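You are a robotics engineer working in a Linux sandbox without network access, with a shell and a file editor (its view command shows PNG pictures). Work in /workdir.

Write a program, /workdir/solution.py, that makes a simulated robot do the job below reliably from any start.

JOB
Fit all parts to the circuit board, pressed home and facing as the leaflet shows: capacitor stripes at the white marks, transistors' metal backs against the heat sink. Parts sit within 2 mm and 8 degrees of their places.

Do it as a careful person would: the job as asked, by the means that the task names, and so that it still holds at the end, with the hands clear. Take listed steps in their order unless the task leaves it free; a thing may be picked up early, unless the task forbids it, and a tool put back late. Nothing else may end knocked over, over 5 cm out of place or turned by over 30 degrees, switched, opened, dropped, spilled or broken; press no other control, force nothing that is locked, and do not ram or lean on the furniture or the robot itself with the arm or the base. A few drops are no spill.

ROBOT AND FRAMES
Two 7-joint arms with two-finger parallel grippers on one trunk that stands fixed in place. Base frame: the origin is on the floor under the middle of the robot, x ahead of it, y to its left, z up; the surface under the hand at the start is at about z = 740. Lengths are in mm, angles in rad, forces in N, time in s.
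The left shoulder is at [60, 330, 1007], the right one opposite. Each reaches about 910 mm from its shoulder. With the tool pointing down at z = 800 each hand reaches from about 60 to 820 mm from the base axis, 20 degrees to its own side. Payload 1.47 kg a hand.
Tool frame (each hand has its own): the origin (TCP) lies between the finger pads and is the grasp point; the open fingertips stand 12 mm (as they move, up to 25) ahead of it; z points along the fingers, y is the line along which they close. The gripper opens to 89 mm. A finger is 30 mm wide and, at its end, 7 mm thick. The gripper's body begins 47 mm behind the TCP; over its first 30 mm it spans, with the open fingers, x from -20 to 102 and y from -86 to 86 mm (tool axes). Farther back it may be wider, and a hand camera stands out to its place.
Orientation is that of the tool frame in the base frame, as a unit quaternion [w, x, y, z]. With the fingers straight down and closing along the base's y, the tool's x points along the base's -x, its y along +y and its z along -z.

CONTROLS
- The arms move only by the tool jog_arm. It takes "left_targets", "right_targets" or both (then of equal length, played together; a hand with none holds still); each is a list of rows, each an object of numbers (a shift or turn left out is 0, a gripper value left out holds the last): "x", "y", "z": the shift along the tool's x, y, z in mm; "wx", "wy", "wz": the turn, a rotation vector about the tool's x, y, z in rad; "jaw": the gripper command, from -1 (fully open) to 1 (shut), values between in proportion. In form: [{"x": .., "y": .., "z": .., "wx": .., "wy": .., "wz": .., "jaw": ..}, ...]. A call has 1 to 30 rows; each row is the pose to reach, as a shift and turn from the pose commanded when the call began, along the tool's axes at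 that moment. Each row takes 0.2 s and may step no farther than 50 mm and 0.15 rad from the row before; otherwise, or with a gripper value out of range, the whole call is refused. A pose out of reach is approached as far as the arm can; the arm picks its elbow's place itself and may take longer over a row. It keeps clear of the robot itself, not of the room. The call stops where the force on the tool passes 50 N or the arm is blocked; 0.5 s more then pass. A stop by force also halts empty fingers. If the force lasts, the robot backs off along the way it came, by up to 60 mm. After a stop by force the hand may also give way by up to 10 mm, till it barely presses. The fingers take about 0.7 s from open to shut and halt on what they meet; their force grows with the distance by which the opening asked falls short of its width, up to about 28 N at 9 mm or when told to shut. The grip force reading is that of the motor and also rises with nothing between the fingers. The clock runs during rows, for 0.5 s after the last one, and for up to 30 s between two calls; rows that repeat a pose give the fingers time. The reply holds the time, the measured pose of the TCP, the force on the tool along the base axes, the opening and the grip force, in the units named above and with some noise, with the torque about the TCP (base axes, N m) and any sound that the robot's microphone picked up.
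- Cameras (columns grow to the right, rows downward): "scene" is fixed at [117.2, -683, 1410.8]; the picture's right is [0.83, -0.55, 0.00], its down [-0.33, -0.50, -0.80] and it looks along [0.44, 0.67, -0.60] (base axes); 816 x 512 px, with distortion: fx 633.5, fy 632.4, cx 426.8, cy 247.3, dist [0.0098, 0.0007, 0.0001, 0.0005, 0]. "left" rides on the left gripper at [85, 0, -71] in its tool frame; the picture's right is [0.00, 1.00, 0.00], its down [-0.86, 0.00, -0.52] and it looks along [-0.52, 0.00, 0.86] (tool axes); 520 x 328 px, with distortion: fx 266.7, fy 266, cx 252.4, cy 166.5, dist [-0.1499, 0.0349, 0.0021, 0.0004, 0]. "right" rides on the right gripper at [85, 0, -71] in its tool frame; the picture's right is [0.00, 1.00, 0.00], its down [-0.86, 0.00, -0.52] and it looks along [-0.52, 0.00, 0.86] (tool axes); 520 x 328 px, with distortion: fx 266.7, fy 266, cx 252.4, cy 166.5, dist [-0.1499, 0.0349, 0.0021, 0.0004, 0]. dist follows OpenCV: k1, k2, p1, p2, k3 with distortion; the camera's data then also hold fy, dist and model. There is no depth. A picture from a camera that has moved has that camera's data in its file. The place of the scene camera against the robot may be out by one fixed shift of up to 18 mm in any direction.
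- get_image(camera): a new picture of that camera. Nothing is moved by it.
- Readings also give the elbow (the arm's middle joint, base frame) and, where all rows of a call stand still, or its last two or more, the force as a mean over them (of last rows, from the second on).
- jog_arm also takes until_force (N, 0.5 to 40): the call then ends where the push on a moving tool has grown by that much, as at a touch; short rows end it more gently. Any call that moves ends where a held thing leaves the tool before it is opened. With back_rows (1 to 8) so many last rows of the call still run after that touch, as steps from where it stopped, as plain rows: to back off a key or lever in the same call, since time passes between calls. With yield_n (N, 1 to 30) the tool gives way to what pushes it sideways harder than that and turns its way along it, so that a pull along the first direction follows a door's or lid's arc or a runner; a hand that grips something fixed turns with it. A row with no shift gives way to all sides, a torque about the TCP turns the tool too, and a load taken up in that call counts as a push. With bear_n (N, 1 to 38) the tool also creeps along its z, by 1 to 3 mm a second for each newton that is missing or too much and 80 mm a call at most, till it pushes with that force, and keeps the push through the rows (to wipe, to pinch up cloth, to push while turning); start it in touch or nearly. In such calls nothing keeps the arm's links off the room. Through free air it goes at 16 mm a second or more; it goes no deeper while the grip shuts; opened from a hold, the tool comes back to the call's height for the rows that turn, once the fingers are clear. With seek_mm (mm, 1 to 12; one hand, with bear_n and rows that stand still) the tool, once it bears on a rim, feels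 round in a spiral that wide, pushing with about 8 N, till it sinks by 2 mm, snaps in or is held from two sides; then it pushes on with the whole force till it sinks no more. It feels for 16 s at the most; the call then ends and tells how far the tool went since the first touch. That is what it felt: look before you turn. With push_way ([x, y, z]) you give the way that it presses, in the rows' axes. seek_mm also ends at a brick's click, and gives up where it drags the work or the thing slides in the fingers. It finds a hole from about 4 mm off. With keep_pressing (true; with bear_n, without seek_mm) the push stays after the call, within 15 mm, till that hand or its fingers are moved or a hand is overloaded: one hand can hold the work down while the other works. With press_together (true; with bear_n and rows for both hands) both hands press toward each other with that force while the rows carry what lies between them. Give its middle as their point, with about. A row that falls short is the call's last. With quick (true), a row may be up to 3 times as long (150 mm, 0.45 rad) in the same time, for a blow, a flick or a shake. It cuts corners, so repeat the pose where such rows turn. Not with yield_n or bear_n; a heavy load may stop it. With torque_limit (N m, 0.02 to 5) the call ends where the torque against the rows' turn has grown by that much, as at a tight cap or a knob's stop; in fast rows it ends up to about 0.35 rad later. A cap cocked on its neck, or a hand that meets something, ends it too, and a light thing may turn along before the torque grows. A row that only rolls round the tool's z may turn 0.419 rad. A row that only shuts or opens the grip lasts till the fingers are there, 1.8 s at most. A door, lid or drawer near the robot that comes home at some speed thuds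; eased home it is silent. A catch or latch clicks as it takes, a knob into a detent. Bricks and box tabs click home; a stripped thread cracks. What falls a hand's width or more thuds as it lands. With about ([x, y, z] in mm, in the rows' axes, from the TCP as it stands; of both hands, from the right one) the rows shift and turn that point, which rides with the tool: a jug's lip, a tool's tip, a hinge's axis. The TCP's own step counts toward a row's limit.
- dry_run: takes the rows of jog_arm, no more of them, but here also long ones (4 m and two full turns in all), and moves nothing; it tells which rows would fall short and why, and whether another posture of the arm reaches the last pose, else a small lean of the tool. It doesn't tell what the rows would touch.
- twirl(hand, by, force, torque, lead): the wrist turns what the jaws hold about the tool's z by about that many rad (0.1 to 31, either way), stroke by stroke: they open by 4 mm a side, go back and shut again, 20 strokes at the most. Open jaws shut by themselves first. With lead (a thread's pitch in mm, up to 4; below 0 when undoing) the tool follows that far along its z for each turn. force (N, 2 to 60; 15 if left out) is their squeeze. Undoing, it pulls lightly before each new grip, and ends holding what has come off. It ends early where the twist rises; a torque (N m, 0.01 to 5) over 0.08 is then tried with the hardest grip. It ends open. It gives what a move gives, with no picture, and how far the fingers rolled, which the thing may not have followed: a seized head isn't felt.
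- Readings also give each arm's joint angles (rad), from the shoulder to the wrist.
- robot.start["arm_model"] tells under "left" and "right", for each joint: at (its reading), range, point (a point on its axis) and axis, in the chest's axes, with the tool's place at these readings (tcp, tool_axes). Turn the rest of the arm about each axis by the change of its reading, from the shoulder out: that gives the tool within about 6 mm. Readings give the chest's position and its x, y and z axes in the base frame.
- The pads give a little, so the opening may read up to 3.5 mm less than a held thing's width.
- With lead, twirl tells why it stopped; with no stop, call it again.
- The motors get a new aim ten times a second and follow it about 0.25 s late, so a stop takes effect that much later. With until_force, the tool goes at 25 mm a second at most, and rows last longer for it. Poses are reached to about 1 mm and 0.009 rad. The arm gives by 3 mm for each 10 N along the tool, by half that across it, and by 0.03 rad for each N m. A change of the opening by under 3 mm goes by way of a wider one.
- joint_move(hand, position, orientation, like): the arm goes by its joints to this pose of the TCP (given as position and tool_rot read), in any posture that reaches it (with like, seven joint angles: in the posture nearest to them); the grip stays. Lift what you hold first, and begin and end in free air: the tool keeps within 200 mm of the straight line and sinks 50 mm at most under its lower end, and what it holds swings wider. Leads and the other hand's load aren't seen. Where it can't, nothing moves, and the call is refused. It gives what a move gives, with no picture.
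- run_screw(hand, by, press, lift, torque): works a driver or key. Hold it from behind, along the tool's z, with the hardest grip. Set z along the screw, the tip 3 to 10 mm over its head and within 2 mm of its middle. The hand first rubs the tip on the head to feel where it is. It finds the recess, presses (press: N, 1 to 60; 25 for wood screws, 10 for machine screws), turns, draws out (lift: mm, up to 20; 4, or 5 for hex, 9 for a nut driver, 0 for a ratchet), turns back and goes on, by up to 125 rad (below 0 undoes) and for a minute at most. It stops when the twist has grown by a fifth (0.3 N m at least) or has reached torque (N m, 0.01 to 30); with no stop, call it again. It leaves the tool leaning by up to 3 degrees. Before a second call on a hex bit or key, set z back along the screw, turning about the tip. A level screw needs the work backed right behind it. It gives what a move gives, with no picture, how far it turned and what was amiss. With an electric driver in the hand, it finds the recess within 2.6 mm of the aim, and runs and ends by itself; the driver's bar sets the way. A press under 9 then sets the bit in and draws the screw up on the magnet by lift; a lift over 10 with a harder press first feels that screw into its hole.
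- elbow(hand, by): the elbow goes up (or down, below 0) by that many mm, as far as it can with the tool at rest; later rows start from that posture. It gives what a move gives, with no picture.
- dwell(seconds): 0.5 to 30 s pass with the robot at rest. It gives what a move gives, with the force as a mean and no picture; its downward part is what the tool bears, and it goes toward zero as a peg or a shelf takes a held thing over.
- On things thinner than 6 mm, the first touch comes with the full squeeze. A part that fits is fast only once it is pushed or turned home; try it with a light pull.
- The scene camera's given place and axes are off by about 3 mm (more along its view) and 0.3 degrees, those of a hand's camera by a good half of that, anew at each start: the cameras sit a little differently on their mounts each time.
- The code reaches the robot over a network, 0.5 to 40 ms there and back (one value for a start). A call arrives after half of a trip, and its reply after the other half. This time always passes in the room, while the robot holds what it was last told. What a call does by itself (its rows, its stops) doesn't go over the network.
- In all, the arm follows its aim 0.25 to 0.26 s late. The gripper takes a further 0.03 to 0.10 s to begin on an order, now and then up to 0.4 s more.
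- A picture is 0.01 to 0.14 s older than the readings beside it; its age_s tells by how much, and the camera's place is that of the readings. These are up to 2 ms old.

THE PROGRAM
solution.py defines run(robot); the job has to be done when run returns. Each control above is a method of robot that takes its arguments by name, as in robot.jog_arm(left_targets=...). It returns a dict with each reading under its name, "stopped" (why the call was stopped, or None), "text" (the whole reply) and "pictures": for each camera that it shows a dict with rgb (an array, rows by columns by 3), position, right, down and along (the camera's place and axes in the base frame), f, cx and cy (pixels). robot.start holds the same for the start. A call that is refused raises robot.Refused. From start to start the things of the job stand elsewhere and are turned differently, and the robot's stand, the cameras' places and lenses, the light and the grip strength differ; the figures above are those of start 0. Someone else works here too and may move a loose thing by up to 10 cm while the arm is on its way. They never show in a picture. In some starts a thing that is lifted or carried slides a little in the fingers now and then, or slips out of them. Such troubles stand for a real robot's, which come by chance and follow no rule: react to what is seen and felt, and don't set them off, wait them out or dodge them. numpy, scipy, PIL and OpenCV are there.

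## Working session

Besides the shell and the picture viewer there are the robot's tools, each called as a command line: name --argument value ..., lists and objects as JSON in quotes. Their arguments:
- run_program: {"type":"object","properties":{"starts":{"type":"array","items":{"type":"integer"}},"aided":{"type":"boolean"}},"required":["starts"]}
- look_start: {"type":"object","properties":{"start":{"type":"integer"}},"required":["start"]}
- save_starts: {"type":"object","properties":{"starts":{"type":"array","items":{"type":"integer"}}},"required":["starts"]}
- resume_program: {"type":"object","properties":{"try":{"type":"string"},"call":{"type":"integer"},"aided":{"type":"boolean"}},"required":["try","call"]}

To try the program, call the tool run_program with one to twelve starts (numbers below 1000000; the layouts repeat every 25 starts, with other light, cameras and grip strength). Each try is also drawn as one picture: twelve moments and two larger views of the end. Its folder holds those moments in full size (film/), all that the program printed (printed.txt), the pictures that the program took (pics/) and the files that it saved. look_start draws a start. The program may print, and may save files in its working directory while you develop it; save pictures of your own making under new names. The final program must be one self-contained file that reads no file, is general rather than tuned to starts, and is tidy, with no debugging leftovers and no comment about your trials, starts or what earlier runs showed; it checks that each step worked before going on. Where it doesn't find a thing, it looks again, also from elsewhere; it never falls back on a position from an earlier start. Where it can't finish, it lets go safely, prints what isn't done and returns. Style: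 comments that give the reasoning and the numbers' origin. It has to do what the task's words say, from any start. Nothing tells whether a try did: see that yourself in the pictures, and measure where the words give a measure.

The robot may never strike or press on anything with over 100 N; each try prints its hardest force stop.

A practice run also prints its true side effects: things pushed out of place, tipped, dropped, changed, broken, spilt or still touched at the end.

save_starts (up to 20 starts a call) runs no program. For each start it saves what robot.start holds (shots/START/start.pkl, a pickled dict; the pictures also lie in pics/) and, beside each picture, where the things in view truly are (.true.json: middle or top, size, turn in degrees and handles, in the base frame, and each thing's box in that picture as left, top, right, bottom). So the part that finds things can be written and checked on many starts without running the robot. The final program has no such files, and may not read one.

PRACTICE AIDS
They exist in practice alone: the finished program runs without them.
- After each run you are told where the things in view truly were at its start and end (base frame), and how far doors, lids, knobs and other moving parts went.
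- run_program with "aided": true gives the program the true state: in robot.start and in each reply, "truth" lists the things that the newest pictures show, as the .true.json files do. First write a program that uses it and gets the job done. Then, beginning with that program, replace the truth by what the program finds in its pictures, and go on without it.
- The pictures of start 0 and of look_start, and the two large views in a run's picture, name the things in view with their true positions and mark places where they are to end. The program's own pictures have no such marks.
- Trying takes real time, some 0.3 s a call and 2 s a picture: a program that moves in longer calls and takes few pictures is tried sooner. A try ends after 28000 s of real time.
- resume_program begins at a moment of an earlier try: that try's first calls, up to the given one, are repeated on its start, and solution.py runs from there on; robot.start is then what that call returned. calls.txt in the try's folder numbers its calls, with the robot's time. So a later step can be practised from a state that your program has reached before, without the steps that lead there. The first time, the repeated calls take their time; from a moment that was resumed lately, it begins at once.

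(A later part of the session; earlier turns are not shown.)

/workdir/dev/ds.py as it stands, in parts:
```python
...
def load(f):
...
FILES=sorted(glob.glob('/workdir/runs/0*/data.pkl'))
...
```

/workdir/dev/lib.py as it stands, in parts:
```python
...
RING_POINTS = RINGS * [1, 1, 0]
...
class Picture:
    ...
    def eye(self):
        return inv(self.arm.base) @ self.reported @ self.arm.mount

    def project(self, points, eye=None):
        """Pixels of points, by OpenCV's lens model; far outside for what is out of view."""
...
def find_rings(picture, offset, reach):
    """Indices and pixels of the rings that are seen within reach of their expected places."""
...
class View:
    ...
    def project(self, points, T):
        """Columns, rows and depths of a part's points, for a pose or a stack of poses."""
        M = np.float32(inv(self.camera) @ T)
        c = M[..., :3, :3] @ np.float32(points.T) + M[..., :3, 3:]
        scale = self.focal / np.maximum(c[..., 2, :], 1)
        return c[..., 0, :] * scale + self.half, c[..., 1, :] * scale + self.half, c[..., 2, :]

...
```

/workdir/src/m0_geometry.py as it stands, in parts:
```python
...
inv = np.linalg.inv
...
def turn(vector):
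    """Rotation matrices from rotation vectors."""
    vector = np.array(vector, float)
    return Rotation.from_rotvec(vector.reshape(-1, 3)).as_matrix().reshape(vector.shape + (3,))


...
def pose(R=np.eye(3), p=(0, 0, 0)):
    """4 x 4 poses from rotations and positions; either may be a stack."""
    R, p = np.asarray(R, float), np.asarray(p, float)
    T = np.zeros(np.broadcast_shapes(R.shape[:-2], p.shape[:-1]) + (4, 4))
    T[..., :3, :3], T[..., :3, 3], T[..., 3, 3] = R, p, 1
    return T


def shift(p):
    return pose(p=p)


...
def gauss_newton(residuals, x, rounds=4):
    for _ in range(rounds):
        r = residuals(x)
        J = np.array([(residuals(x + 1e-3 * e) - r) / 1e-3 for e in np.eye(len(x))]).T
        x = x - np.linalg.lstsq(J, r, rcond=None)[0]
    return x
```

```bash
cd /workdir; cat src/m5_arm.py src/m6_cell.py
```

```text
# ---------------------------------------------------------------- hands and arms

OPEN = 89.0  # the widest opening, from the task
CAMERA = np.array([85.0, 0, -71])  # its place and view in the tool frame, from the task
CAMERA_VIEW = unit([-0.5165, 0, 0.8563])
PAD_HALF = 15.5  # half a finger's width
FINGER_BOXES = 8  # so many of the hand's boxes are fingers and their links


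def tip(width):
    """How far the fingertips stand ahead of the TCP: they swing on links 55 mm long."""
    return np.sqrt(55.0 ** 2 - (35.5 - (OPEN - np.minimum(width, OPEN)) / 2) ** 2) - 30


def hand_boxes(width, opened=None):
    """The hand in its tool frame; with opened, all that the fingers sweep between the two."""
    inner, outer, end = width / 2, (opened or width) / 2, tip(width)
    back = tip(opened or width) - 41
    fingers = [box((-x, x), (s * a, s * b), z, FINGER) for x, a, b, z in (
        (PAD_HALF, inner, outer + 6.5, (back, end)),  # pad
        (8.5, inner + 6.5, outer + 14, (back, end - 8)),  # rib
        (14, inner, outer + 32, (back - 13, end - 41)),  # knuckle
        (14, 0, max(57, outer + 45), (-70, back - 13))) for s in (1, -1)]
    return np.array(fingers + [
        box((-26, 34), (-54, 54), (-80, -42)), box((-38, 40), (-54, 54), (-155, -70)),  # body
        box((-58, -30), (-25, 25), (-122, -80)),  # plug
        box((72, 113), (-16, 16), (-100, -62), FINGER), box((30, 95), (-8, 8), (-145, -88), FINGER),  # camera
        box((-46, 46), (-46, 46), (-300, -150))])  # wrist


def limb(a, b, radius):
    """Boxes round the stretches from a to b."""
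    T = pose(facing(b - a, Z + 0.01 * X), (a + b) / 2)
    T[:, 3, :2], T[:, 3, 2], T[:, 3, 3] = radius, norm(b - a, axis=1) / 2 + 0.7 * radius, UNKNOWN
    return T


class Arm:
    """One arm: its kinematics, what it holds and its ways of moving."""

    def __init__(self, cell, side):
        self.cell, self.side = cell, side
        self.sign = 1 if side == "left" else -1
        self.other = None
        self.held = None  # the part in the fingers
        self.grip = None  # its pose in the tool frame
        self.parked = False
        self.balance = np.zeros(3)  # its camera's colour cast
        self.model = cell.robot.start["arm_model"][side]
        self.zero, self.range = np.array(self.model["at"]), np.array(self.model["range"])
        self.set_frames(shift((0, 0, TABLE_HEIGHT - TABLE)), np.eye(4))

    def set_frames(self, base, mount):
        """base: the board's pose in this arm's readings; mount: the camera's true pose against its given one."""
        self.base, self.mount = base, mount
        start, m = self.cell.robot.start, self.model
        chest = inv(base) @ pose(np.array(start["chest axes"]).T, start["chest position"])
        self.points = apply(chest, m["point"])
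        self.axes = unit(np.array(m["axis"]) @ chest[:3, :3].T)
        self.tool_at_zero = chest @ pose(Rotation.from_matrix(np.array(m["tool_axes"]).T).as_matrix(), m["tcp"])
        self.shoulder = self.points[1]

    def reading(self, name):
        return self.cell.readings[f"{self.side}_{name}"]

    @property
    def tool(self):
        w, *xyz = self.reading("tool_rot")
        return inv(self.base) @ pose(Rotation.from_quat([*xyz, w]).as_matrix(), self.reading("position"))

    @property
    def width(self):
        return self.reading("gripper_width")

    @property
    def joints(self):
        return np.array(self.reading("joint angles"))

    def forward(self, q):
        """Tool poses, and the joints' points and axes, for a stack of joint angles."""
        R, t = np.tile(np.eye(3), (len(q), 1, 1)), np.zeros((len(q), 3))
        points, axes = np.empty((2, len(q), 7, 3))
        for j, d in enumerate((q - self.zero).T[..., None, None]):
            points[:, j], axes[:, j] = R @ self.points[j] + t, R @ self.axes[j]
            K = np.cross(np.eye(3), self.axes[j])
            R = R @ (np.eye(3) + np.sin(d) * K + (1 - np.cos(d)) * (K @ K))
            t = points[:, j] - R @ self.points[j]
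        return pose(R, t) @ self.tool_at_zero, points, axes

    def solve(self, T, rounds=22):
        """Joint angles for tool poses, elbow up, and how awkward they are (inf: out of reach).

        Damped least squares. The spare freedom keeps the arm in one upright plane, except
        where the upper arm leans back: then it leans straight back, not out toward the wall.
        """
        wrist = apply(T, (0, 0, -250)) - self.shoulder
        q = np.tile([0, 0.2, 0, 1.3, 0, 1.0, 0], (len(T), 1))
        heading = np.arctan2(wrist[:, 1], wrist[:, 0])
        q[:, 0] = heading * self.axes[0, 2]
        cost = np.full(len(T), np.inf)
        live = np.flatnonzero(norm(wrist, axis=1) < 760)
        if not len(live):
            return q, cost
        goal, a = T[live], q[live]
        now, _, axes = self.forward(a)
        roll = now[:, :3, :3].swapaxes(1, 2) @ goal[:, :3, :3]
        a[:, 6] += (np.arctan2(roll[:, 1, 0] - roll[:, 0, 1], roll[:, 0, 0] + roll[:, 1, 1])
                    * (axes[:, 6] * now[:, :3, 2]).sum(1))
        for k in range(rounds):
            now, points, axes = self.forward(a)
            error = np.c_[(goal - now)[:, :3, 3] / 300,
                          np.cross(now[:, :3, :3], goal[:, :3, :3], axis=1).sum(2) / 2]
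            Jt = np.concatenate([np.cross(axes, now[:, None, :3, 3] - points) / 300, axes], 2)
            J = Jt.swapaxes(1, 2)
            wish = np.zeros_like(a)
            if k < rounds - 4:
                back = np.clip((0.15 - a[:, 1]) / 0.4, 0, 1) * (heading[live] * self.sign < 0)
                wish[:, 0], wish[:, 2] = -0.6 * back * a[:, 0], -0.6 * (1 - back) * a[:, 2]
            step = wish + (Jt @ np.linalg.solve(J @ Jt + 1e-3 * np.eye(6),
                                                error[..., None] - J @ wish[..., None]))[..., 0]
            a += step * np.minimum(1, 0.6 / (abs(step).max(1, keepdims=True) + 1e-9))
            a[:, :6] = np.clip(a[:, :6], self.range[:6, 0] + 0.1, self.range[:6, 1] - 0.1)
        a[:, 6] = (a[:, 6] + np.pi) % (2 * np.pi) - np.pi
        # The elbow is all but straight at 0.65, the wrist's axes line up at 0, the roll ends at 3.05.
        good = ((norm(error, axis=1) < 0.004) & (angle(inv(now) @ goal) < 0.1)
                & (a[:, 3] > 0.68) & (abs(a[:, 6]) < 2.92))
        awkward = (3 * np.maximum(0, 0.95 - a[:, 3]) + 4 * np.maximum(0, 0.4 - abs(a[:, 5]))
                   + np.maximum(0, abs(a[:, 6]) - 2.5) + 0.5 * np.maximum(0, abs(a[:, 4]) - 1.6)
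                   + 2 * np.maximum(0, a[:, 5] - 2.4))
        q[live], cost[live] = a, np.where(good, awkward, np.inf)
        return q, cost

    def links(self, q):
        """Boxes round the upper arm, the elbow, the forearm and the wrist's motor."""
        _, p, axes = self.forward(q)
        along = axes[:, 4] * np.sign(((p[:, 4] - p[:, 3]) * axes[:, 4]).sum(1, keepdims=True))
        bend = p[:, 4] - 340 * along
        return np.stack([limb(p[:, 1], p[:, 2], 62), limb(bend, p[:, 4], 50),
                         limb(p[:, 3] - 85 * axes[:, 3], p[:, 3] + 85 * axes[:, 3], 50),
                         limb(p[:, 4] - 35 * axes[:, 5], p[:, 4] + 35 * axes[:, 5], 48)], 1)

    def load(self):
        """The hand and what it holds, in the tool frame."""
        boxes = hand_boxes(self.width)
        return np.concatenate([boxes, placed(self.grip, self.held.kind.boxes)]) if self.held else boxes

    def body(self, q, T=None, load=None):
        """All boxes of the arm in these postures."""
        T = self.forward(q)[0] if T is None else T
        return np.concatenate([placed(T, self.load() if load is None else load), self.links(q)], 1)

    def body_now(self):
        return self.body(self.joints[None], self.tool[None])[0]

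    def obstacles(self):
        return np.concatenate([self.cell.obstacles(), self.other.body_now()])

    def photograph(self):
        return Picture(self.cell.robot.get_image(camera=self.side)["pictures"][self.side], self)

    def jog(self, rows, **guards):
        self.parked = False
        return self.cell.command("jog_arm", **{f"{self.side}_targets": rows}, **guards)

    def set_width(self, width):
        self.jog([{"jaw": float(np.clip(1 - 2 * width / OPEN, -1, 1))}])

    def slide(self, T, step=25.0, rest=1, **guards):
        """Goes straight to a pose by steps of so many mm a row; returns why it stopped early, or None."""
        D = inv(self.tool) @ T
        whole = np.r_[D[:3, 3], Rotation.from_matrix(D[:3, :3]).as_rotvec()]
        n = int(np.clip(np.ceil(max(norm(whole[:3]) / step, norm(whole[3:]) / 0.12)), 1, 30 - rest))
        rows = [dict(zip(("x", "y", "z", "wx", "wy", "wz"), map(float, whole * min(1, (k + 1) / n))))
                for k in range(n + rest)]
        return self.jog(rows, **guards)["stopped"]

    def nudge(self, by, **options):
        """Slides by a shift along the board's axes."""
        return self.slide(shift(by) @ self.tool, **options)

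    def path_is_free(self, a, b, obstacles):
        """Whether the joints may go evenly from a to b, also by joint_move's own limits."""
        s = np.linspace(0, 1, 6 + int(8 * abs(a - b).max()))[:, None]
        q = a + s * (b - a)
        T = self.forward(q)[0]
        p = T[:, :3, 3]
        if norm(p - p[0] - s * (p[-1] - p[0]), axis=1).max() > 180 or p[:, 2].min() < p[[0, -1], 2].min() - 40:
            return False
        room = gaps(self.body(q, T), obstacles)
        ends = np.where(s[:, 0] < 0.5, room[0], room[-1])
        return bool((room >= np.minimum(20, ends - 2 + 40 * np.minimum(s, 1 - s)[:, 0])).all())

    def travel(self, T):
        """Goes to a pose through free air, by way of higher poses where the direct way is not clear."""
        def raised(P):
            return shift(110 * Z + 60 * unit((self.shoulder - P[:3, 3]) * (1, 1, 0))) @ P

        stops = np.array([self.tool, T, raised(self.tool), raised(T), self.rest_pose(), self.rest_pose(True)])
        q, cost = self.solve(stops)
        q[0], obstacles, known = self.joints, self.obstacles(), {}
        if np.isinf(cost[1]):
            raise Setback("a pose is out of reach")

        def free(leg):
            if leg not in known:
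                known[leg] = np.isfinite(cost[leg[1]]) and self.path_is_free(q[leg[0]], q[leg[1]], obstacles)
            return known[leg]

        at = 0
        for vias in ([], [3], [2], [2, 3], [5], [5, 3], [2, 5], [2, 5, 3], [4], [4, 3], [2, 4], [2, 4, 3],
                     [4, 5], [2, 4, 5, 3]):
            legs = list(itertools.pairwise([at] + [v for v in vias if v != at] + [1]))
            if not all(map(free, legs)):
                continue
            for leg in legs:
                if not self.swing(stops[leg[1]], q[leg[1]]):
                    known[leg] = False
                    break
                at = leg[1]
            if at == 1:
                return
        raise Setback("no free way for the arm")

    def swing(self, T, q):
        """One joint_move; False if the robot refuses it."""
        T = self.base @ T
        *xyz, w = Rotation.from_matrix(T[:3, :3]).as_quat()
        self.parked = False
        try:
            reply = self.cell.command("joint_move", hand=self.side, position=T[:3, 3].tolist(),
                                      orientation=[float(c) for c in (w, *xyz)], like=q.tolist())
        except self.cell.robot.Refused:
            return False
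        if reply["stopped"]:
            raise Setback(f"the arm was stopped on its way: {reply['stopped']}")
        return True

    def rest_pose(self, ahead=False):
        """High up beside the arm's own shoulder, or ahead of it; the wrist's roll is in mid-range."""
        place = (400, self.sign * 270, 1020) if ahead else (300, self.sign * 380, 1020)
        return inv(self.base) @ pose(turn(np.pi * Z) @ DOWN, place)

    def draw_elbow_in(self):
        """Takes the posture that solve() prefers, with the tool where it is."""
        q, cost = self.solve(self.tool[None])
        q[0, 6] = np.clip(self.joints[6] + (q[0, 6] - self.joints[6] + np.pi) % (2 * np.pi) - np.pi, -2.9, 2.9)
        T = self.forward(q)[0][0]
        if norm(T[:3, 3] - self.tool[:3, 3]) < 20:
            self.swing(T, q[0])

    def park(self):
        if not self.parked:
            self.travel(self.rest_pose())
            self.parked = True

    def viewpoints(self, target, distance, obstacles, leans=(0, 20, 40)):
        """Reachable, free tool poses whose camera looks at target: poses, view directions, joints, costs."""
        tilts = [rad(a) * compass(t) for a in leans for t in (rad(np.arange(0, 360, 45)) if a else [0])]
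        R = (turn(tilts)[:, None] @ turn(rad(np.arange(0, 360, 30))[:, None] * Z) @ DOWN).reshape(-1, 3, 3)
        views = R @ CAMERA_VIEW
        T = pose(R, target - distance * views - R @ CAMERA)
        keep = (views[:, 2] < -0.6) & (gaps(placed(T, hand_boxes(OPEN)), obstacles) > 22)
        T, views = T[keep], views[keep]
        q, cost = self.solve(T)
        keep = np.isfinite(cost) & (gaps(self.links(q), obstacles) > 25)
        return T[keep], views[keep], q[keep], (cost + np.arccos(np.clip(-T[:, 2, 2], -1, 1)))[keep]

    def photograph_from(self, poses, q):
        """Pictures from these poses, always going on to the nearest one; unreachable ones are left out."""
        if self.width < OPEN - 5:
            self.set_width(OPEN)
        todo, pictures = list(range(len(poses))), []
        while todo:
            k = min(todo, key=lambda k: abs(q[k] - self.joints).max())
            todo.remove(k)
            try:
                self.travel(poses[k])
            except Setback:
                continue
            pictures.append(self.photograph())
        return pictures


def spread_out(features, cost, count, taken=(), enough=1.0):
    """Indices of cheap candidates whose features differ from each other's and from those taken."""
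    chosen, taken = [], list(taken)
    for _ in range(min(count, len(cost))):
        apart = np.min([norm(features - t, axis=1) for t in taken] + [np.full(len(cost), enough)], 0)
        chosen.append(int(np.argmax(apart - 0.25 * cost)))
        taken.append(features[chosen[-1]])
    return chosen


# ---------------------------------------------------------------- the workplace

class Cell:
    """The robot, and all that is known about the things on the bench."""

    def __init__(self, robot):
        self.robot, self.readings = robot, robot.start
        self.left, self.right = self.arms = [Arm(self, "left"), Arm(self, "right")]
        self.left.other, self.right.other = self.right, self.left
        self.parts = []
        # Till the leaflet is found, the hands keep above the bench and out of its far half.
        self.bench = box((200, 1200), (-900, 900), (-90, 60))[None]
        self.leaflet = box((660, 1200), (-900, 900), (0, 260))[None]

    def command(self, name, **arguments):
        self.readings = getattr(self.robot, name)(**arguments)
        return self.readings

    def fixed(self):
        """The bench, the leaflet and the scene camera."""
        camera = apply(inv(self.right.base), self.robot.start["pictures"]["scene"]["position"])
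        return np.concatenate([self.bench, self.leaflet, box(*(camera[:, None] + [-40, 40]))[None]])

    def obstacles(self, but=None):
        held = [arm.held for arm in self.arms]
        return np.concatenate([self.fixed()] + [p.boxes() for p in self.parts if p is not but and p not in held])

    def nearer_arm(self, point):
        return min(self.arms, key=lambda arm: norm(point - arm.shoulder))

    def find_board(self):
        """Looks from above till the board shows, and takes its frame for both arms."""
        for arm in self.arms:
            arm.draw_elbow_in()
        for x, y, lean in ((420, 0, -12), (420, -150, 0), (420, 150, 0), (330, 0, -25), (520, 0, -20)):
            arm = self.left if y > 0 else self.right
            arm.other.park()
            # The camera is on the robot's side of the hand, so that it looks down and ahead.
            T = pose(turn(-rad(lean) * Y) @ DOWN, (x, y, 320))
            for picture in arm.photograph_from([T], arm.solve(T[None])[0]):
                for board in rough_board_poses(picture)[:1]:
                    for a in self.arms:
                        a.set_frames(a.base @ board, a.mount)
                    self.bench = np.concatenate([BENCH, ROOM, box((-200, 200), (-450, 450), (-30, 45))[None]])
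                    self.leaflet = placed(shift((170, 0, TABLE)), LEAFLET * [[1] * 4, [1] * 4, [1] * 4, [1, 3, 1, 1]])
                    return arm
        raise Setback("the circuit board was not found")

    def calibrate(self, arm):
        """Five views of the board with the wrist turned far apart fix the camera's place on the hand."""
        arm.other.park()
        pictures, taken = [], []
        for count in (5, 3, 3):
            T, views, q, cost = arm.viewpoints(np.zeros(3), 215, arm.obstacles(), (0, 15, 30))
            features = np.c_[T[:, :3, 0], 1.5 * views]
            k = spread_out(features, cost - 3 * views[:, 2] ** 2, count, taken, 2.0)
            taken += list(features[k])
            pictures += arm.photograph_from(T[k], q[k])
            if calibrate(arm, pictures) >= 4:
                return pictures
        raise Setback(f"the {arm.side} camera could not be calibrated on the board")

    def overview(self, arm, places, distance=300):
        """A picture of each place, each from another side than the ones before."""
        arm.other.park()
        poses, joints, taken = [], [], []
        for x, y in places:
            T, views, q, cost = arm.viewpoints(np.array([x, y, MAT_TOP]), distance, arm.obstacles(), (0, 20))
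            for k in spread_out(views, cost - 4 * views[:, 2] ** 2, 1, taken[-2:], 0.6):
                poses.append(T[k])
                joints.append(q[k])
                taken.append(views[k])
        return arm.photograph_from(poses, joints)
```

```bash
cd /workdir; cat dev/build.py dev/x_collect.py dev/ds.py dev/t_fit.py dev/mont.py; ls runs; head -50 truth.txt
```

```text
import sys,glob
src=''.join(open(f).read() for f in sorted(glob.glob('/workdir/src/m*.py')))
open('/workdir/dev/lib.py','w').write(src)
extra=''.join(open('/workdir/dev/'+f).read() for f in sys.argv[1:])
open('/workdir/solution.py','w').write(src+extra)

import pickle,time
def run(robot):
    t0=time.time(); cell=Cell(robot); truth={}
    oc=cell.command
    log=open('log.txt','w')
    def cmd(name,**k):
        try: r=oc(name,**k)
        except robot.Refused as e: print('refused',str(e)[:150],file=log,flush=True); raise
        print(name,r['time_s'],k.get('hand'),r['stopped'],file=log,flush=True)
        return r
    cell.command=cmd
    gi=robot.get_image
    def photo(self):
        r=gi(camera=self.side); p=Picture(r['pictures'][self.side],self); p.truth=r.get('truth',[]); p.tool=self.tool
        for t in p.truth: 
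            if not any(u['name']==t['name'] and norm(np.array(u['centre'])-t['centre'])<8 for u in truth.values()): truth[len(truth)]=t
        return p
    Arm.photograph=photo
    def pack(ps): return [dict(shot=p.shot,side=p.arm.side,hands=p.hands,tool=p.tool,truth=p.truth) for p in ps]
    first=cell.find_board(); out={'cal':[],'sur':[],'close':[]}; sur=[]
    for arm in (first,first.other):
        out['cal']+=pack(cell.calibrate(arm)); s=arm.sign
        sur+=cell.overview(arm,[(-120,s*90),(-110,s*340),(0,s*260),(120,s*360),(150,s*110)])
    out['sur']=pack(sur)
    T,sc=find_leaflet(sur); print('leaflet',T[:3,3].round(),np.degrees(np.arctan2(T[1,0],T[0,0])).round(1),round(sc,2),'t',cell.readings['time_s'],'base',cell.left.base[:3,3].round(1),cell.right.base[:3,3].round(1))
    cell.leaflet=placed(T,LEAFLET); cell.bench=np.concatenate([BENCH,ROOM,box((-200,200),(-450,450),(-30,10))[None]])
    out['leaflet']=T; out['frames']={a.side:(a.base,a.mount) for a in cell.arms}
    b0=np.r_[np.round(cell.right.base[:2,3]/50-[.9,.22])*50+[45,11],768.6]; out['b0']=b0
    things=[t for t in truth.values() if any(w in t['name'] for w in ('capac','choke','sink','card','fuse','transistor','relay','terminal'))]
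    out['truth']=list(truth.values())
    pickle.dump(out,open('data.pkl','wb'))
    for t in sorted(things,key=lambda t:-t['centre'][1]):
        c=np.array(t['centre'])-b0
        if 'transistor' in t['name'] and abs(c[1]-253)>30: continue
        arm=cell.nearer_arm(c); arm.other.park()
        P,views,q,cost=arm.viewpoints(c,215 if 'sink' in t['name'] else 175,arm.obstacles())
        k=spread_out(views,cost,3)
        ps=arm.photograph_from(P[k],q[k]); out['close'].append((t,pack(ps)))
        if len(ps)<3: print('few',t['name'],len(ps),len(P))
    pickle.dump(out,open('data.pkl','wb'))
    print(len(things),'things; sim',cell.readings['time_s'],'real',round(time.time()-t0),'cpu',round(time.process_time()))
import sys,pickle,time,glob; sys.path.insert(0,'/workdir/dev')
from lib import *
from mont import mont
np.set_printoptions(suppress=True,precision=2,linewidth=170)
class A: pass
def load(f):
    d=pickle.load(open(f,'rb')); arms={}
    for s,(b,m) in d['frames'].items(): a=A(); a.base,a.mount,a.side=b,m,s; a.balance=np.zeros(3); arms[s]=a
    def mk(ps):
        o=[]
        for x in ps:
            p=Picture.__new__(Picture); p.arm=arms[x['side']]; p.shot=x['shot']; p.rgb=p.shot['rgb']; p.hands=x['hands']; p.tool=x['tool']
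            axes=Rotation.from_matrix(np.c_[p.shot["right"],p.shot["down"],p.shot["along"]]); p.reported=pose(axes.as_matrix(),p.shot['position']); o.append(p)
        return o
    d['cal']=mk(d['cal']); d['sur']=mk(d['sur']); d['close']=[(t,mk(ps)) for t,ps in d['close']]; d['arms']=arms
    for s,a in arms.items(): a.balance=colour_balance([p for p in d['sur'] if p.arm is a])
    return d
FILES=sorted(glob.glob('/workdir/runs/0*/data.pkl'))
NAMES={'power transistor':'transistor','heat sink':'heat sink','capacitor':'capacitor','relay':'relay','choke coil':'choke','screw terminal':'terminal','yellow blade fuse':'yellow fuse','orange blade fuse':'orange fuse','logic card':'logic card'}
KINDS={k.name:k for k in kinds_in_order()}
def err(kind,T,t,b0):
    c=(kind.corners.max(0)+kind.corners.min(0))/2; best=None
    for W in kind.ways:
        R=(T@W)[:3,:3]@turn(-np.pi/2*Z)
        e=(np.degrees(np.arctan2(R[1,0],R[0,0]))-t['yaw']+180)%360-180,np.degrees(np.arccos(np.clip(R[2,2],-1,1)))-t['tilt']
        if best is None or abs(e[0])<abs(best[0]): best=e
    return apply(T,c)+b0-t['centre'],np.array(best)
def overlay(kind,T,view,n=200,edges=True):
    im=(255*(np.clip(view.rgb,0,255)/255)**0.75).astype(np.uint8); s=n/im.shape[0]; im=cv2.resize(im,(n,n),interpolation=cv2.INTER_CUBIC)
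    if edges:
        e=visible_edges(kind,T,view); u,v,_=view.project(e[:,:3],T)
        for a,b in zip(u,v): 
            i,j=int((a+.5)*s),int((b+.5)*s)
            if 0<=i<n and 0<=j<n: im[j,i]=(0,255,255) if kind.name in('logic card','orange fuse','choke','yellow fuse','heat sink') else (255,0,0) if kind.name=='terminal' else (0,255,0)
    return im
from ds import *
import multiprocessing as mp
only=sys.argv[1:]
def one(f):
    d=load(f); out=[]
    for n,(t,ps) in enumerate(d['close']):
        k=KINDS[NAMES[t['name']]]
        if only and not any(o in k.name for o in only) or not ps: continue
        c=np.array(t['centre'])-d['b0']; t0=time.time()
        boxes=np.r_[BENCH,placed(d['leaflet'],LEAFLET)]
        views=[View(p,c,k.radius+14,boxes) for p in ps]
        T,val,score=search(k,c+RANDOM.normal(0,2,3),views,3); fit=best_fit(k,T,views,score)
        e=err(k,fit.pose,t,d['b0']); out.append((f,n,k.name,fit.pose,e,fit.colour,fit.outline,fit.lead,time.time()-t0,t))
    return out
with mp.Pool(2) as P: res=sum(P.map(one,FILES),[])
if not only: pickle.dump(res,open('/workdir/dev/fits.pkl','wb'))
for name in KINDS:
    r=[x for x in res if x[2]==name]
    if not r: continue
    ok=[x for x in r if norm(x[4][0])<3.5 and abs(x[4][1]).max()<8]
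    print(f"{name:12s} {len(ok)}/{len(r)} dp {np.mean([x[4][0] for x in ok],0)} ±{np.std([x[4][0] for x in ok],0)} da ±{np.std([x[4][1] for x in ok],0)} colour {np.percentile([x[5] for x in ok],[0,50])} outl {np.percentile([x[6] for x in ok],[0,50])} lead {np.sort([x[7] for x in ok])[:3].round()} t {np.mean([x[8] for x in r]):.1f}")
    for x in r:
        if not any(x is y for y in ok): print('     ',x[0].split('/')[3],x[1],x[4][0].round(),x[4][1].round(),x[9]['tilt'],f'{x[5]:.2f} {x[6]:.2f} {x[7]:.0f}')
import sys,pickle,cv2,numpy as np
def mont(ims,cols,out,scale=1):
    ims=[cv2.resize(i,None,fx=scale,fy=scale,interpolation=cv2.INTER_CUBIC) if scale!=1 else i for i in ims]
    h=max(i.shape[0] for i in ims);w=max(i.shape[1] for i in ims)
    rows=(len(ims)+cols-1)//cols
    W=np.zeros((rows*h,cols*w,3),np.uint8)
    for k,i in enumerate(ims): W[k//cols*h:k//cols*h+i.shape[0],k%cols*w:k%cols*w+i.shape[1]]=i
    cv2.imwrite(out,W[...,::-1])
if __name__=='__main__':
    cols=int(sys.argv[1]);sc=float(sys.argv[2])
    mont([pickle.load(open(f,'rb'))['rgb'] if f.endswith('pkl') else cv2.imread(f)[...,::-1] for f in sys.argv[3:]],cols,'v/a.png',sc)
003_start5
004_start5
005_start5
005_start6
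005_start7
005_start8
006_start10
006_start5
007_start5
008_start5
009_start0
009_start1
009_start11
009_start18
009_start2
009_start22
009_start24
009_start3
009_start4
009_start7
009_start8
009_start9
010_start1
011_start1
--- start 0 16
capacitor          [605, -289, 776] [25, 25, 38] 0 0 [757, 795] 
capacitor          [701, -229, 753] [25, 25, 38] 135 90 [737, 768] 
capacitor          [714, -327, 759] [25, 25, 38] 110 180 [740, 778] 
choke coil         [402, -311, 759] [26, 16, 35] 99 93 [750, 767] 
circuit board fixt [545, -39, 766] [250, 160, 29] -90 0 [751, 780] 
heat sink          [682, 232, 761] [150, 20, 46] 74 104 [740, 781] 
logic card         [474, 146, 772] [36, 7, 33] -90 0 [756, 789] 
orange blade fuse  [409, -41, 755] [29, 9, 30] -73 87 [749, 760] 
power transistor   [540, 142, 771] [16, 5, 33] -90 0 [755, 788] 
power transistor   [540, 190, 771] [16, 5, 33] 90 0 [755, 788] 
power transistor   [540, 238, 771] [16, 5, 33] -90 0 [755, 788] 
power transistor   [540, 286, 771] [16, 5, 33] -90 0 [755, 788] 
relay              [429, -176, 768] [28, 28, 34] -145 0 [751, 785] 
screw terminal     [363, 113, 758] [26, 14, 25] 5 90 [751, 765] 
screw terminal     [441, 12, 758] [26, 14, 25] -134 90 [751, 765] 
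yellow blade fuse  [663, -302, 755] [29, 9, 30] 125 87 [749, 760] 
--- start 1 15
capacitor          [705, -339, 776] [25, 25, 38] 0 0 [757, 795] 
capacitor          [705, -279, 776] [25, 25, 38] -90 0 [757, 795] 
capacitor          [748, -496, 752] [25, 25, 38] 179 90 [738, 767] 
choke coil         [522, -338, 766] [26, 16, 35] 108 61 [748, 783] 
heat sink          [813, 139, 750] [150, 20, 46] -90 90 [740, 760] 
logic card         [574, 96, 772] [36, 7, 33] -90 0 [756, 789] 
orange blade fuse  [756, -238, 755] [29, 9, 30] 87 87 [749, 760] 
power transistor   [640, 92, 771] [16, 5, 33] -90 0 [755, 788] 
power transistor   [640, 140, 771] [16, 5, 33] 90 0 [755, 788] 
power transistor   [640, 188, 771] [16, 5, 33] -90 0 [755, 788] 
power transistor   [640, 236, 771] [16, 5, 33] -90 0 [755, 788] 
relay              [765, -348, 768] [28, 28, 34] -18 0 [751, 785] 
screw terminal     [471, 202, 758] [26, 14, 25] -17 90 [751, 765] 
screw terminal     [546, 32, 758] [26, 14, 25] -111 90 [751, 765] 
yellow blade fuse  [501, -31, 755] [29, 9, 30] -47 87 [749, 760] 
--- start 2 16
capacitor          [743, -209, 757] [25, 25, 38] -35 29 [733, 781] 
capacitor          [745, -238, 759] [25, 25, 38] -6 180 [740, 778] 
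capacitor          [775, -46, 752] [25, 25, 38] -88 90 [735, 770] 
choke coil         [467, -111, 764] [26, 16, 35] -98 58 [748, 780] 
circuit board fixt [595, 61, 766] [250, 160, 29] -90 0 [751, 780] 
heat sink          [749, 348, 751] [150, 20, 46] 92 94 [740, 763] 
logic card         [524, 246, 772] [36, 7, 33] -90 0 [756, 789] 
orange blade fuse  [707, -137, 755] [29, 9, 30] 101 87 [749, 760] 
power transistor   [590, 242, 771] [16, 5, 33] -90 0 [755, 788] 
power transistor   [590, 290, 771] [16, 5, 33] 90 0 [755, 788] 
power transistor   [590, 338, 771] [16, 5, 33] -90 0 [755, 788] 
power transistor   [590, 386, 771] [16, 5, 33] -90 0 [755, 788] 
relay              [452, 1, 768] [28, 28, 34] 81 0 [751, 785] 
screw terminal     [463, 146, 758] [26, 14, 25] 31 90 [751, 765] 
screw terminal     [704, 452, 747] [26, 14, 25] -132 90 [740, 754] 
yellow blade fuse  [619, -322, 744] [29, 9, 30] -31 87 [739, 749] 
```

```bash
cd /workdir/dev; export OMP_NUM_THREADS=1 OPENBLAS_NUM_THREADS=1; cat > t1.py <<'E'
from ds import *
res=pickle.load(open('fits.pkl','rb'))
for f in FILES:
    d=load(f)
    fx=[t for t in d['truth'] if 'fixt' in t['name']]
    print(f.split('/')[3],'b0',d['b0'],[ (t['centre'],t['yaw']) for t in fx][:1])
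    for s,(b,m) in d['frames'].items(): print('   ',s,b[:3,3],'yaw %.2f'%np.degrees(np.arctan2(b[1,0],b[0,0])),'mount',m[:3,3],np.degrees(Rotation.from_matrix(m[:3,:3]).as_rotvec()))
    if f==FILES[0] or 'start4' in f:
      for x in res:
        if x[0]==f: print('      ',x[2],d['close'][x[1]][1][0].arm.side,(np.array(x[9]['centre'])-d['b0']).round(),x[4][0].round(1),x[4][1].round(),f'{x[5]:.2f} {x[6]:.2f}', [round(p.shot['age_s'],2) if 'age_s' in p.shot else None for p in d['close'][x[1]][1]])
E
python3 t1.py
```

```text
009_start0 b0 [545.  -39.  768.6] [([545.0, -39.0, 766.0], -90.0)]
    left [544.3  -38.54 768.31] yaw -1.16 mount [-1.78 -0.37  4.37] [0.17 0.11 1.22]
    right [545.27 -40.32 770.82] yaw 1.25 mount [-0.72 -0.71 -0.56] [ 0.04  0.17 -1.09]
       transistor left [ -5. 277.   2.] [ -4.3   1.7 -12.6] [ 2. 27.] -0.56 0.25 [0.13, 0.11, 0.12]
       heat sink left [137. 271.  -8.] [-0.3  3.2 -6.4] [-178.  -46.] 1.63 0.46 [0.11, 0.14, 0.12]
       transistor left [ -5. 229.   2.] [-5.1 -0.3 -0.2] [2. 4.] 0.01 0.46 [0.12, 0.13, 0.13]
       logic card left [-71. 185.   3.] [-4.1 -1.5 -0.3] [-0.  1.] 1.46 0.41 [0.11, 0.11, 0.11]
       terminal left [-182.  152.  -11.] [-2.8 -3.2 -0.8] [1. 1.] 2.32 0.53 [0.11, 0.14, 0.14]
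       terminal left [-104.   51.  -11.] [-0.7 -2.2 -0.8] [ 0. -1.] 2.12 0.58 [0.14, 0.12, 0.13]
       orange fuse right [-136.   -2.  -14.] [-0.3  2.5 -1.1] [0. 1.] 1.91 0.52 [0.11, 0.13, 0.13]
       relay right [-116. -137.   -1.] [-2.4  2.2 -3.1] [-180.    3.] 1.05 0.39 [0.13, 0.14, 0.13]
       capacitor right [ 156. -190.  -16.] [-4.4 -3.1 -3.6] [-0. -2.] 2.51 0.39 [0.11, 0.13, 0.1]
       capacitor right [  60. -250.    7.] [-5.7 -1.2 -1.6] [8. 2.] 1.50 0.39 [0.11, 0.12, 0.13]
       yellow fuse right [ 118. -263.  -14.] [-6.  -3.8 -3.8] [ 1. -1.] 2.32 0.44 [0.11, 0.13, 0.11]
       choke right [-143. -272.  -10.] [-6.4  1.8 -3.3] [-18.   4.] 1.77 0.29 [0.12, 0.12, 0.13]
       capacitor right [ 169. -288.  -10.] [-6.1 -4.7 -3. ] [ 9. -1.] 1.84 0.46 [0.14, 0.11, 0.12]
009_start11 b0 [495.   11.  768.6] [([495.0, 11.0, 766.0], -90.0)]
    left [495.37  11.89 768.03] yaw 0.00 mount [ 0.16 -0.8   2.14] [-0.19 -0.01  0.12]
    right [493.53  10.42 770.22] yaw 0.57 mount [-1.74  0.09 -0.23] [ 0.06  0.05 -0.46]
009_start18 b0 [445.  -39.  768.6] [([445.0, -39.0, 766.0], -90.0)]
    left [445.57 -39.86 767.91] yaw 0.35 mount [-1.25 -1.1   2.12] [-0.17  0.3  -0.43]
    right [445.55 -37.39 770.7 ] yaw -0.70 mount [ 0.04  0.29 -4.7 ] [-0.21 -0.08  0.51]
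009_start2 b0 [595.   61.  768.6] [([595.0, 61.0, 766.0], -90.0)]
    left [595.57  61.29 768.35] yaw -0.05 mount [-0.03 -0.28  1.47] [-0.24  0.08  0.21]
    right [593.9   61.24 770.07] yaw 0.11 mount [ 0.19 -0.82  0.9 ] [-0.09  0.12 -0.3 ]
009_start22 b0 [695.   61.  768.6] [([695.0, 61.0, 766.0], -90.0)]
    left [694.29  61.38 767.88] yaw 0.09 mount [0.66 0.22 1.96] [-0.21  0.16  0.01]
    right [694.78  59.14 770.93] yaw -0.28 mount [ 0.07  0.27 -0.44] [-0.02  0.01  0.42]
009_start24 b0 [445.   61.  768.6] [([445.0, 61.0, 766.0], -90.0)]
    left [445.56  60.86 769.08] yaw 0.04 mount [-0.01 -0.86 -1.83] [-0.22  0.05 -0.05]
    right [444.78  62.04 769.87] yaw 0.16 mount [ 0.38 -1.76  0.34] [-0.16  0.46 -0.21]
009_start3 b0 [595.  -39.  768.6] [([595.0, -39.0, 766.0], -90.0)]
    left [594.19 -38.41 768.01] yaw -0.60 mount [ 1.51 -1.14  2.66] [ 0.03 -0.    0.43]
    right [595.74 -39.8  770.42] yaw 0.20 mount [0.41 0.82 2.34] [ 0.18  0.38 -0.25]
009_start4 b0 [545.   11.  768.6] [([545.0, 11.0, 766.0], -90.0)]
    left [545.54  10.8  768.16] yaw -1.21 mount [ 1.23 -0.55 -2.7 ] [-0.16 -0.52  1.19]
    right [544.5   12.53 770.01] yaw 1.79 mount [-2.32  0.48  0.65] [ 0.32  0.89 -1.7 ]
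       heat sink left [136. 302.  -8.] [  2.8  -1.6 -16.9] [177. -12.] 1.22 0.42 [0.04, 0.03, 0.05]
       transistor left [ -5. 277.   2.] [-6.5 -0.4 -0.4] [6. 3.] -0.93 0.46 [0.04, 0.05, 0.03]
       transistor left [ -5. 229.   2.] [-5.1  0.4 -0.1] [5. 1.] 0.07 0.52 [0.03, 0.03, 0.04]
       logic card left [-71. 185.   3.] [-4.8 -1.8 -2.8] [0. 5.] 1.52 0.47 [0.03, 0.04, 0.03]
       terminal left [119. 166. -11.] [-3.7  2.2 -0.3] [-0.  0.] 2.13 0.57 [0.04, 0.03, 0.05]
       terminal right [-140.  -29.  -11.] [-1.8  4.2 -0.5] [ 1. -1.] 2.22 0.56 [0.02, 0.03, 0.05]
       orange fuse right [146. -62. -20.] [-2.5 -4.8 -1.4] [1. 4.] 2.19 0.40 [0.05, 0.03, 0.04]
       relay right [-183. -124.   -1.] [-5.4  5.5 -1.5] [180.  14.] 0.85 0.36 [0.02, 0.04, 0.04]
       capacitor right [ 179. -188.  -17.] [-4.7 -5.4 -1.5] [180.  -2.] 2.07 0.39 [0.03, 0.05, 0.04]
       yellow fuse right [-142. -210.  -14.] [-7.1  4.4 -1.2] [0. 1.] 2.09 0.60 [0.04, 0.05, 0.05]
       capacitor right [ 210. -243.  -16.] [-7.  -6.4 -1.8] [-2. -0.] 2.08 0.49 [0.05, 0.04, 0.03]
       capacitor right [  69. -392.  -11.] [-12.1  -3.3  -0.9] [ 1. -1.] 2.06 0.50 [0.05, 0.05, 0.03]
       choke right [ -53. -401.  -21.] [-12.1   1.3  -3.6] [4. 9.] 1.21 0.36 [0.03, 0.05, 0.05]
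009_start7 b0 [545.   61.  768.6] [([545.0, 61.0, 766.0], -90.0)]
    left [545.15  61.65 769.14] yaw -0.60 mount [0.52 0.2  2.05] [-0.1  -0.01  0.57]
    right [543.78  60.46 770.5 ] yaw -0.08 mount [ 1.43  1.12 -1.28] [0.12 0.29 0.01]
009_start8 b0 [445.  -39.  768.6] [([445.0, -39.0, 766.0], -90.0)]
    left [444.58 -39.48 768.9 ] yaw -0.26 mount [ 0.3  -0.48 -1.7 ] [-0.07 -0.05  0.24]
    right [445.94 -38.62 769.87] yaw -0.85 mount [ 1.92  2.73 -0.43] [ 0.15 -0.44  0.64]
009_start9 b0 [495.   11.  768.6] [([495.0, 11.0, 766.0], -90.0)]
    left [495.15  10.3  769.28] yaw -0.58 mount [ 1.18 -0.27 -1.71] [ 0.16 -0.07  0.58]
    right [495.72  12.12 769.87] yaw 0.56 mount [ 0.71 -0.45  0.35] [-0.24  0.28 -0.39]
```

```bash
cd /workdir/dev; export OMP_NUM_THREADS=1 OPENBLAS_NUM_THREADS=1; cat > t2.py <<'E'
from ds import *
def cal(arm,pictures,prior):
    base=shift(arm.base[:3,3]); mount=np.eye(4)
    seen=[(p,*find_rings(p,0,1.5)) for p in pictures]; seen=[s for s in seen if len(s[1])>=6]
    def poses(x): return base @ pose(turn(x[3] / 200 * Z), x[:3]), mount @ pose(turn(x[7:] / 200), x[4:7])
    def errors(x):
        b, m = poses(x)
        return [p.project(RING_POINTS[k], inv(b) @ p.reported @ m) - at for p, k, at in seen]
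    def residuals(x): return np.r_[np.concatenate(errors(x)).ravel() * weights, prior * x]
    x=np.zeros(10); weights=1.
    for _ in range(5):
        x = gauss_newton(residuals, x, 2)
        weights = 1 / np.hypot(1, np.concatenate(errors(x)).ravel() / 1.0)
    b,m=poses(x); e=errors(x)
    return b,m,x,e,seen
for f in FILES:
    d=load(f)
    for s,a in d['arms'].items():
        ps=[p for p in d['cal'] if p.arm is a]
        line=f"{f.split('/')[3][4:]:8s} {s:5s}"
        for prior in (np.full(10,.05),np.array([.05]*4+[1.2,1.2,.6]+[4]*3)):
            b,m,x,e,seen=cal(a,ps,prior)
            line+=f" | b {(b[:3,3]-d['b0']).round(1)} yaw {np.degrees(x[3]/200):5.2f} m {x[4:7].round(1)} {np.degrees(x[7:]/200).round(2)} rms {np.sqrt((np.concatenate(e)**2).mean()):.2f}"
        print(line, [len(k) for _,k,_ in seen])
E
python3 t2.py
```

```text
start0   left  | b [-0.8  0.4 -0.5] yaw -0.94 m [-2.  -0.5  4.6] [0.17 0.18 0.98] rms 0.37 | b [-0.8  0.5 -0. ] yaw  0.02 m [-1.2 -0.8  4. ] [ 0.04 -0.01  0.01] rms 0.40 [22, 26, 19, 22, 21]
start0   right | b [ 0.3 -1.3  2.2] yaw  1.51 m [-1.2 -0.8 -0.5] [ 0.02  0.31 -1.33] rms 0.27 | b [ 0.3 -1.3  2.4] yaw  0.11 m [-0.1 -0.7 -0.7] [ 0.02 -0.01 -0.  ] rms 0.29 [11, 11, 11, 7]
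start11  left  | b [ 0.4  0.9 -0.6] yaw  0.05 m [ 0.1 -0.8  2.1] [-0.19 -0.    0.08] rms 0.18 | b [ 0.4  0.9 -0.4] yaw  0.12 m [ 0.1 -0.   1.9] [-0.01  0.    0.  ] rms 0.18 [25, 26, 23, 25, 24]
start11  right | b [-1.5 -0.6  1.6] yaw  0.57 m [-1.7  0.1 -0.2] [ 0.07  0.05 -0.46] rms 0.14 | b [-1.5 -0.6  1.6] yaw  0.09 m [-1.4 -0.1 -0.2] [ 0.01 -0.04 -0.  ] rms 0.15 [11, 13, 13, 17, 10]
start18  left  | b [ 0.6 -0.9 -0.7] yaw  0.37 m [-1.3 -1.1  2.1] [-0.16  0.3  -0.44] rms 0.15 | b [ 0.5 -0.9 -0.5] yaw -0.14 m [-0.1 -0.4  1.8] [ 0.  0. -0.] rms 0.16 [24, 22, 23, 26, 23]
start18  right | b [0.6 1.6 2. ] yaw -0.57 m [ 0.1  0.3 -4.6] [-0.2  -0.09  0.39] rms 0.28 | b [0.6 1.6 1.7] yaw -0.18 m [-0.2  0.8 -4.2] [-0.03 -0.01  0.  ] rms 0.29 [15, 21, 21, 20, 15]
start2   left  | b [ 0.6  0.3 -0.3] yaw -0.08 m [ 0.  -0.3  1.5] [-0.24  0.07  0.24] rms 0.18 | b [ 0.6  0.3 -0.2] yaw  0.14 m [0.2 0.6 1.3] [-0.03  0.01  0.  ] rms 0.19 [23, 13, 25, 22, 23]
start2   right | b [-1.1  0.2  1.3] yaw  0.28 m [-0.  -0.8  1.1] [-0.09  0.18 -0.47] rms 0.22 | b [-1.1  0.2  1.4] yaw -0.20 m [ 0.6 -0.4  0.9] [ 0.01  0.02 -0.  ] rms 0.23 [21, 22, 25, 24, 14]
start22  left  | b [-0.7  0.4 -0.8] yaw  0.14 m [0.6 0.2 2. ] [-0.22  0.17 -0.03] rms 0.17 | b [-0.7  0.4 -0.7] yaw  0.07 m [1.1 0.9 1.9] [-0.04  0.04  0.  ] rms 0.18 [26, 26, 24, 23, 26]
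start22  right | b [-0.2 -1.9  2.3] yaw -0.28 m [ 0.1  0.2 -0.5] [-0.03  0.01  0.42] rms 0.18 | b [-0.2 -1.8  2.3] yaw  0.13 m [ 0.1  0.3 -0.4] [-0.01  0.01  0.  ] rms 0.19 [18, 22, 22, 17, 11]
start24  left  | b [ 0.6 -0.1  0.5] yaw  0.19 m [-0.3 -1.  -1.8] [-0.27  0.13 -0.17] rms 0.42 | b [ 0.6 -0.1  0.4] yaw -0.02 m [ 0.2 -0.  -1.7] [-0.02  0.01 -0.  ] rms 0.43 [25, 24, 23, 26, 25]
start24  right | b [-0.2  1.   1.2] yaw  0.33 m [ 0.4 -1.9  0.4] [-0.2   0.45 -0.38] rms 0.15 | b [-0.2  1.1  1.8] yaw -0.11 m [ 1.8 -0.9 -0.2] [0.02 0.06 0.  ] rms 0.20 [8, 8, 10, 7]
start3   left  | b [-0.8  0.6 -0.6] yaw -0.58 m [ 1.5 -1.1  2.7] [ 0.03 -0.    0.42] rms 0.22 | b [-0.8  0.6 -0.5] yaw -0.17 m [ 1.4 -1.1  2.4] [0.03 0.04 0.  ] rms 0.22 [24, 23, 26, 22, 26]
start3   right | b [ 0.7 -0.8  1.8] yaw  0.17 m [0.4 0.8 2.4] [ 0.17  0.37 -0.22] rms 0.21 | b [ 0.8 -0.8  1.8] yaw -0.10 m [1.6 0.2 2.3] [0.01 0.06 0.  ] rms 0.22 [26, 15, 21, 20, 23]
start4   left  | b [ 0.5 -0.2 -0.5] yaw -1.44 m [ 1.4 -0.5 -2.6] [-0.13 -0.57  1.41] rms 0.32 | b [ 0.5 -0.3 -0.7] yaw  0.04 m [-0.6 -0.1 -2.4] [-0.01 -0.02  0.01] rms 0.34 [25, 26, 26, 24, 24]
start4   right | b [-0.5  1.5  1.4] yaw  1.75 m [-2.   0.5  0.6] [ 0.32  0.83 -1.7 ] rms 0.26 | b [-0.5  1.5  1.5] yaw -0.09 m [ 1.  -0.6  0.6] [ 0.03  0.03 -0.  ] rms 0.29 [26, 26, 26, 26, 26]
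start7   left  | b [0.1 0.6 0.5] yaw -0.60 m [0.5 0.2 2.1] [-0.11 -0.01  0.56] rms 0.19 | b [0.1 0.7 0.5] yaw -0.04 m [0.4 0.5 2. ] [-0.02  0.02  0.01] rms 0.20 [26, 15, 26, 22, 25]
start7   right | b [-1.2 -0.5  1.9] yaw -0.07 m [ 1.3  1.  -1.3] [0.09 0.31 0.  ] rms 0.21 | b [-1.2 -0.6  1.8] yaw -0.11 m [ 2.2  0.6 -1.1] [-0.01  0.08  0.01] rms 0.22 [26, 25, 26, 26, 25]
start8   left  | b [-0.4 -0.5  0.3] yaw -0.27 m [ 0.3 -0.5 -1.7] [-0.07 -0.05  0.25] rms 0.19 | b [-0.4 -0.5  0.2] yaw -0.01 m [ 0.1 -0.2 -1.5] [0. 0. 0.] rms 0.19 [12, 9, 17, 15, 14]
start8   right | b [0.9 0.4 1.3] yaw -0.90 m [ 2.1  2.8 -0.5] [ 0.17 -0.48  0.68] rms 0.21 | b [1.  0.4 1.1] yaw -0.11 m [ 0.3  1.9 -0.3] [-0.05 -0.01 -0.  ] rms 0.23 [26, 26, 24, 25, 22]
start9   left  | b [ 0.2 -0.7  0.7] yaw -0.57 m [ 1.2 -0.3 -1.7] [ 0.16 -0.08  0.57] rms 0.17 | b [ 0.1 -0.7  0.6] yaw  0.02 m [ 0.8 -0.8 -1.6] [0.03 0.03 0.01] rms 0.18 [25, 26, 23, 23, 25]
start9   right | b [0.7 1.1 1.3] yaw  0.53 m [ 0.7 -0.4  0.3] [-0.22  0.28 -0.35] rms 0.18 | b [0.7 1.1 1.4] yaw  0.13 m [1.6 0.4 0.2] [-0.03  0.05  0.  ] rms 0.19 [25, 16, 26, 26, 24]
```

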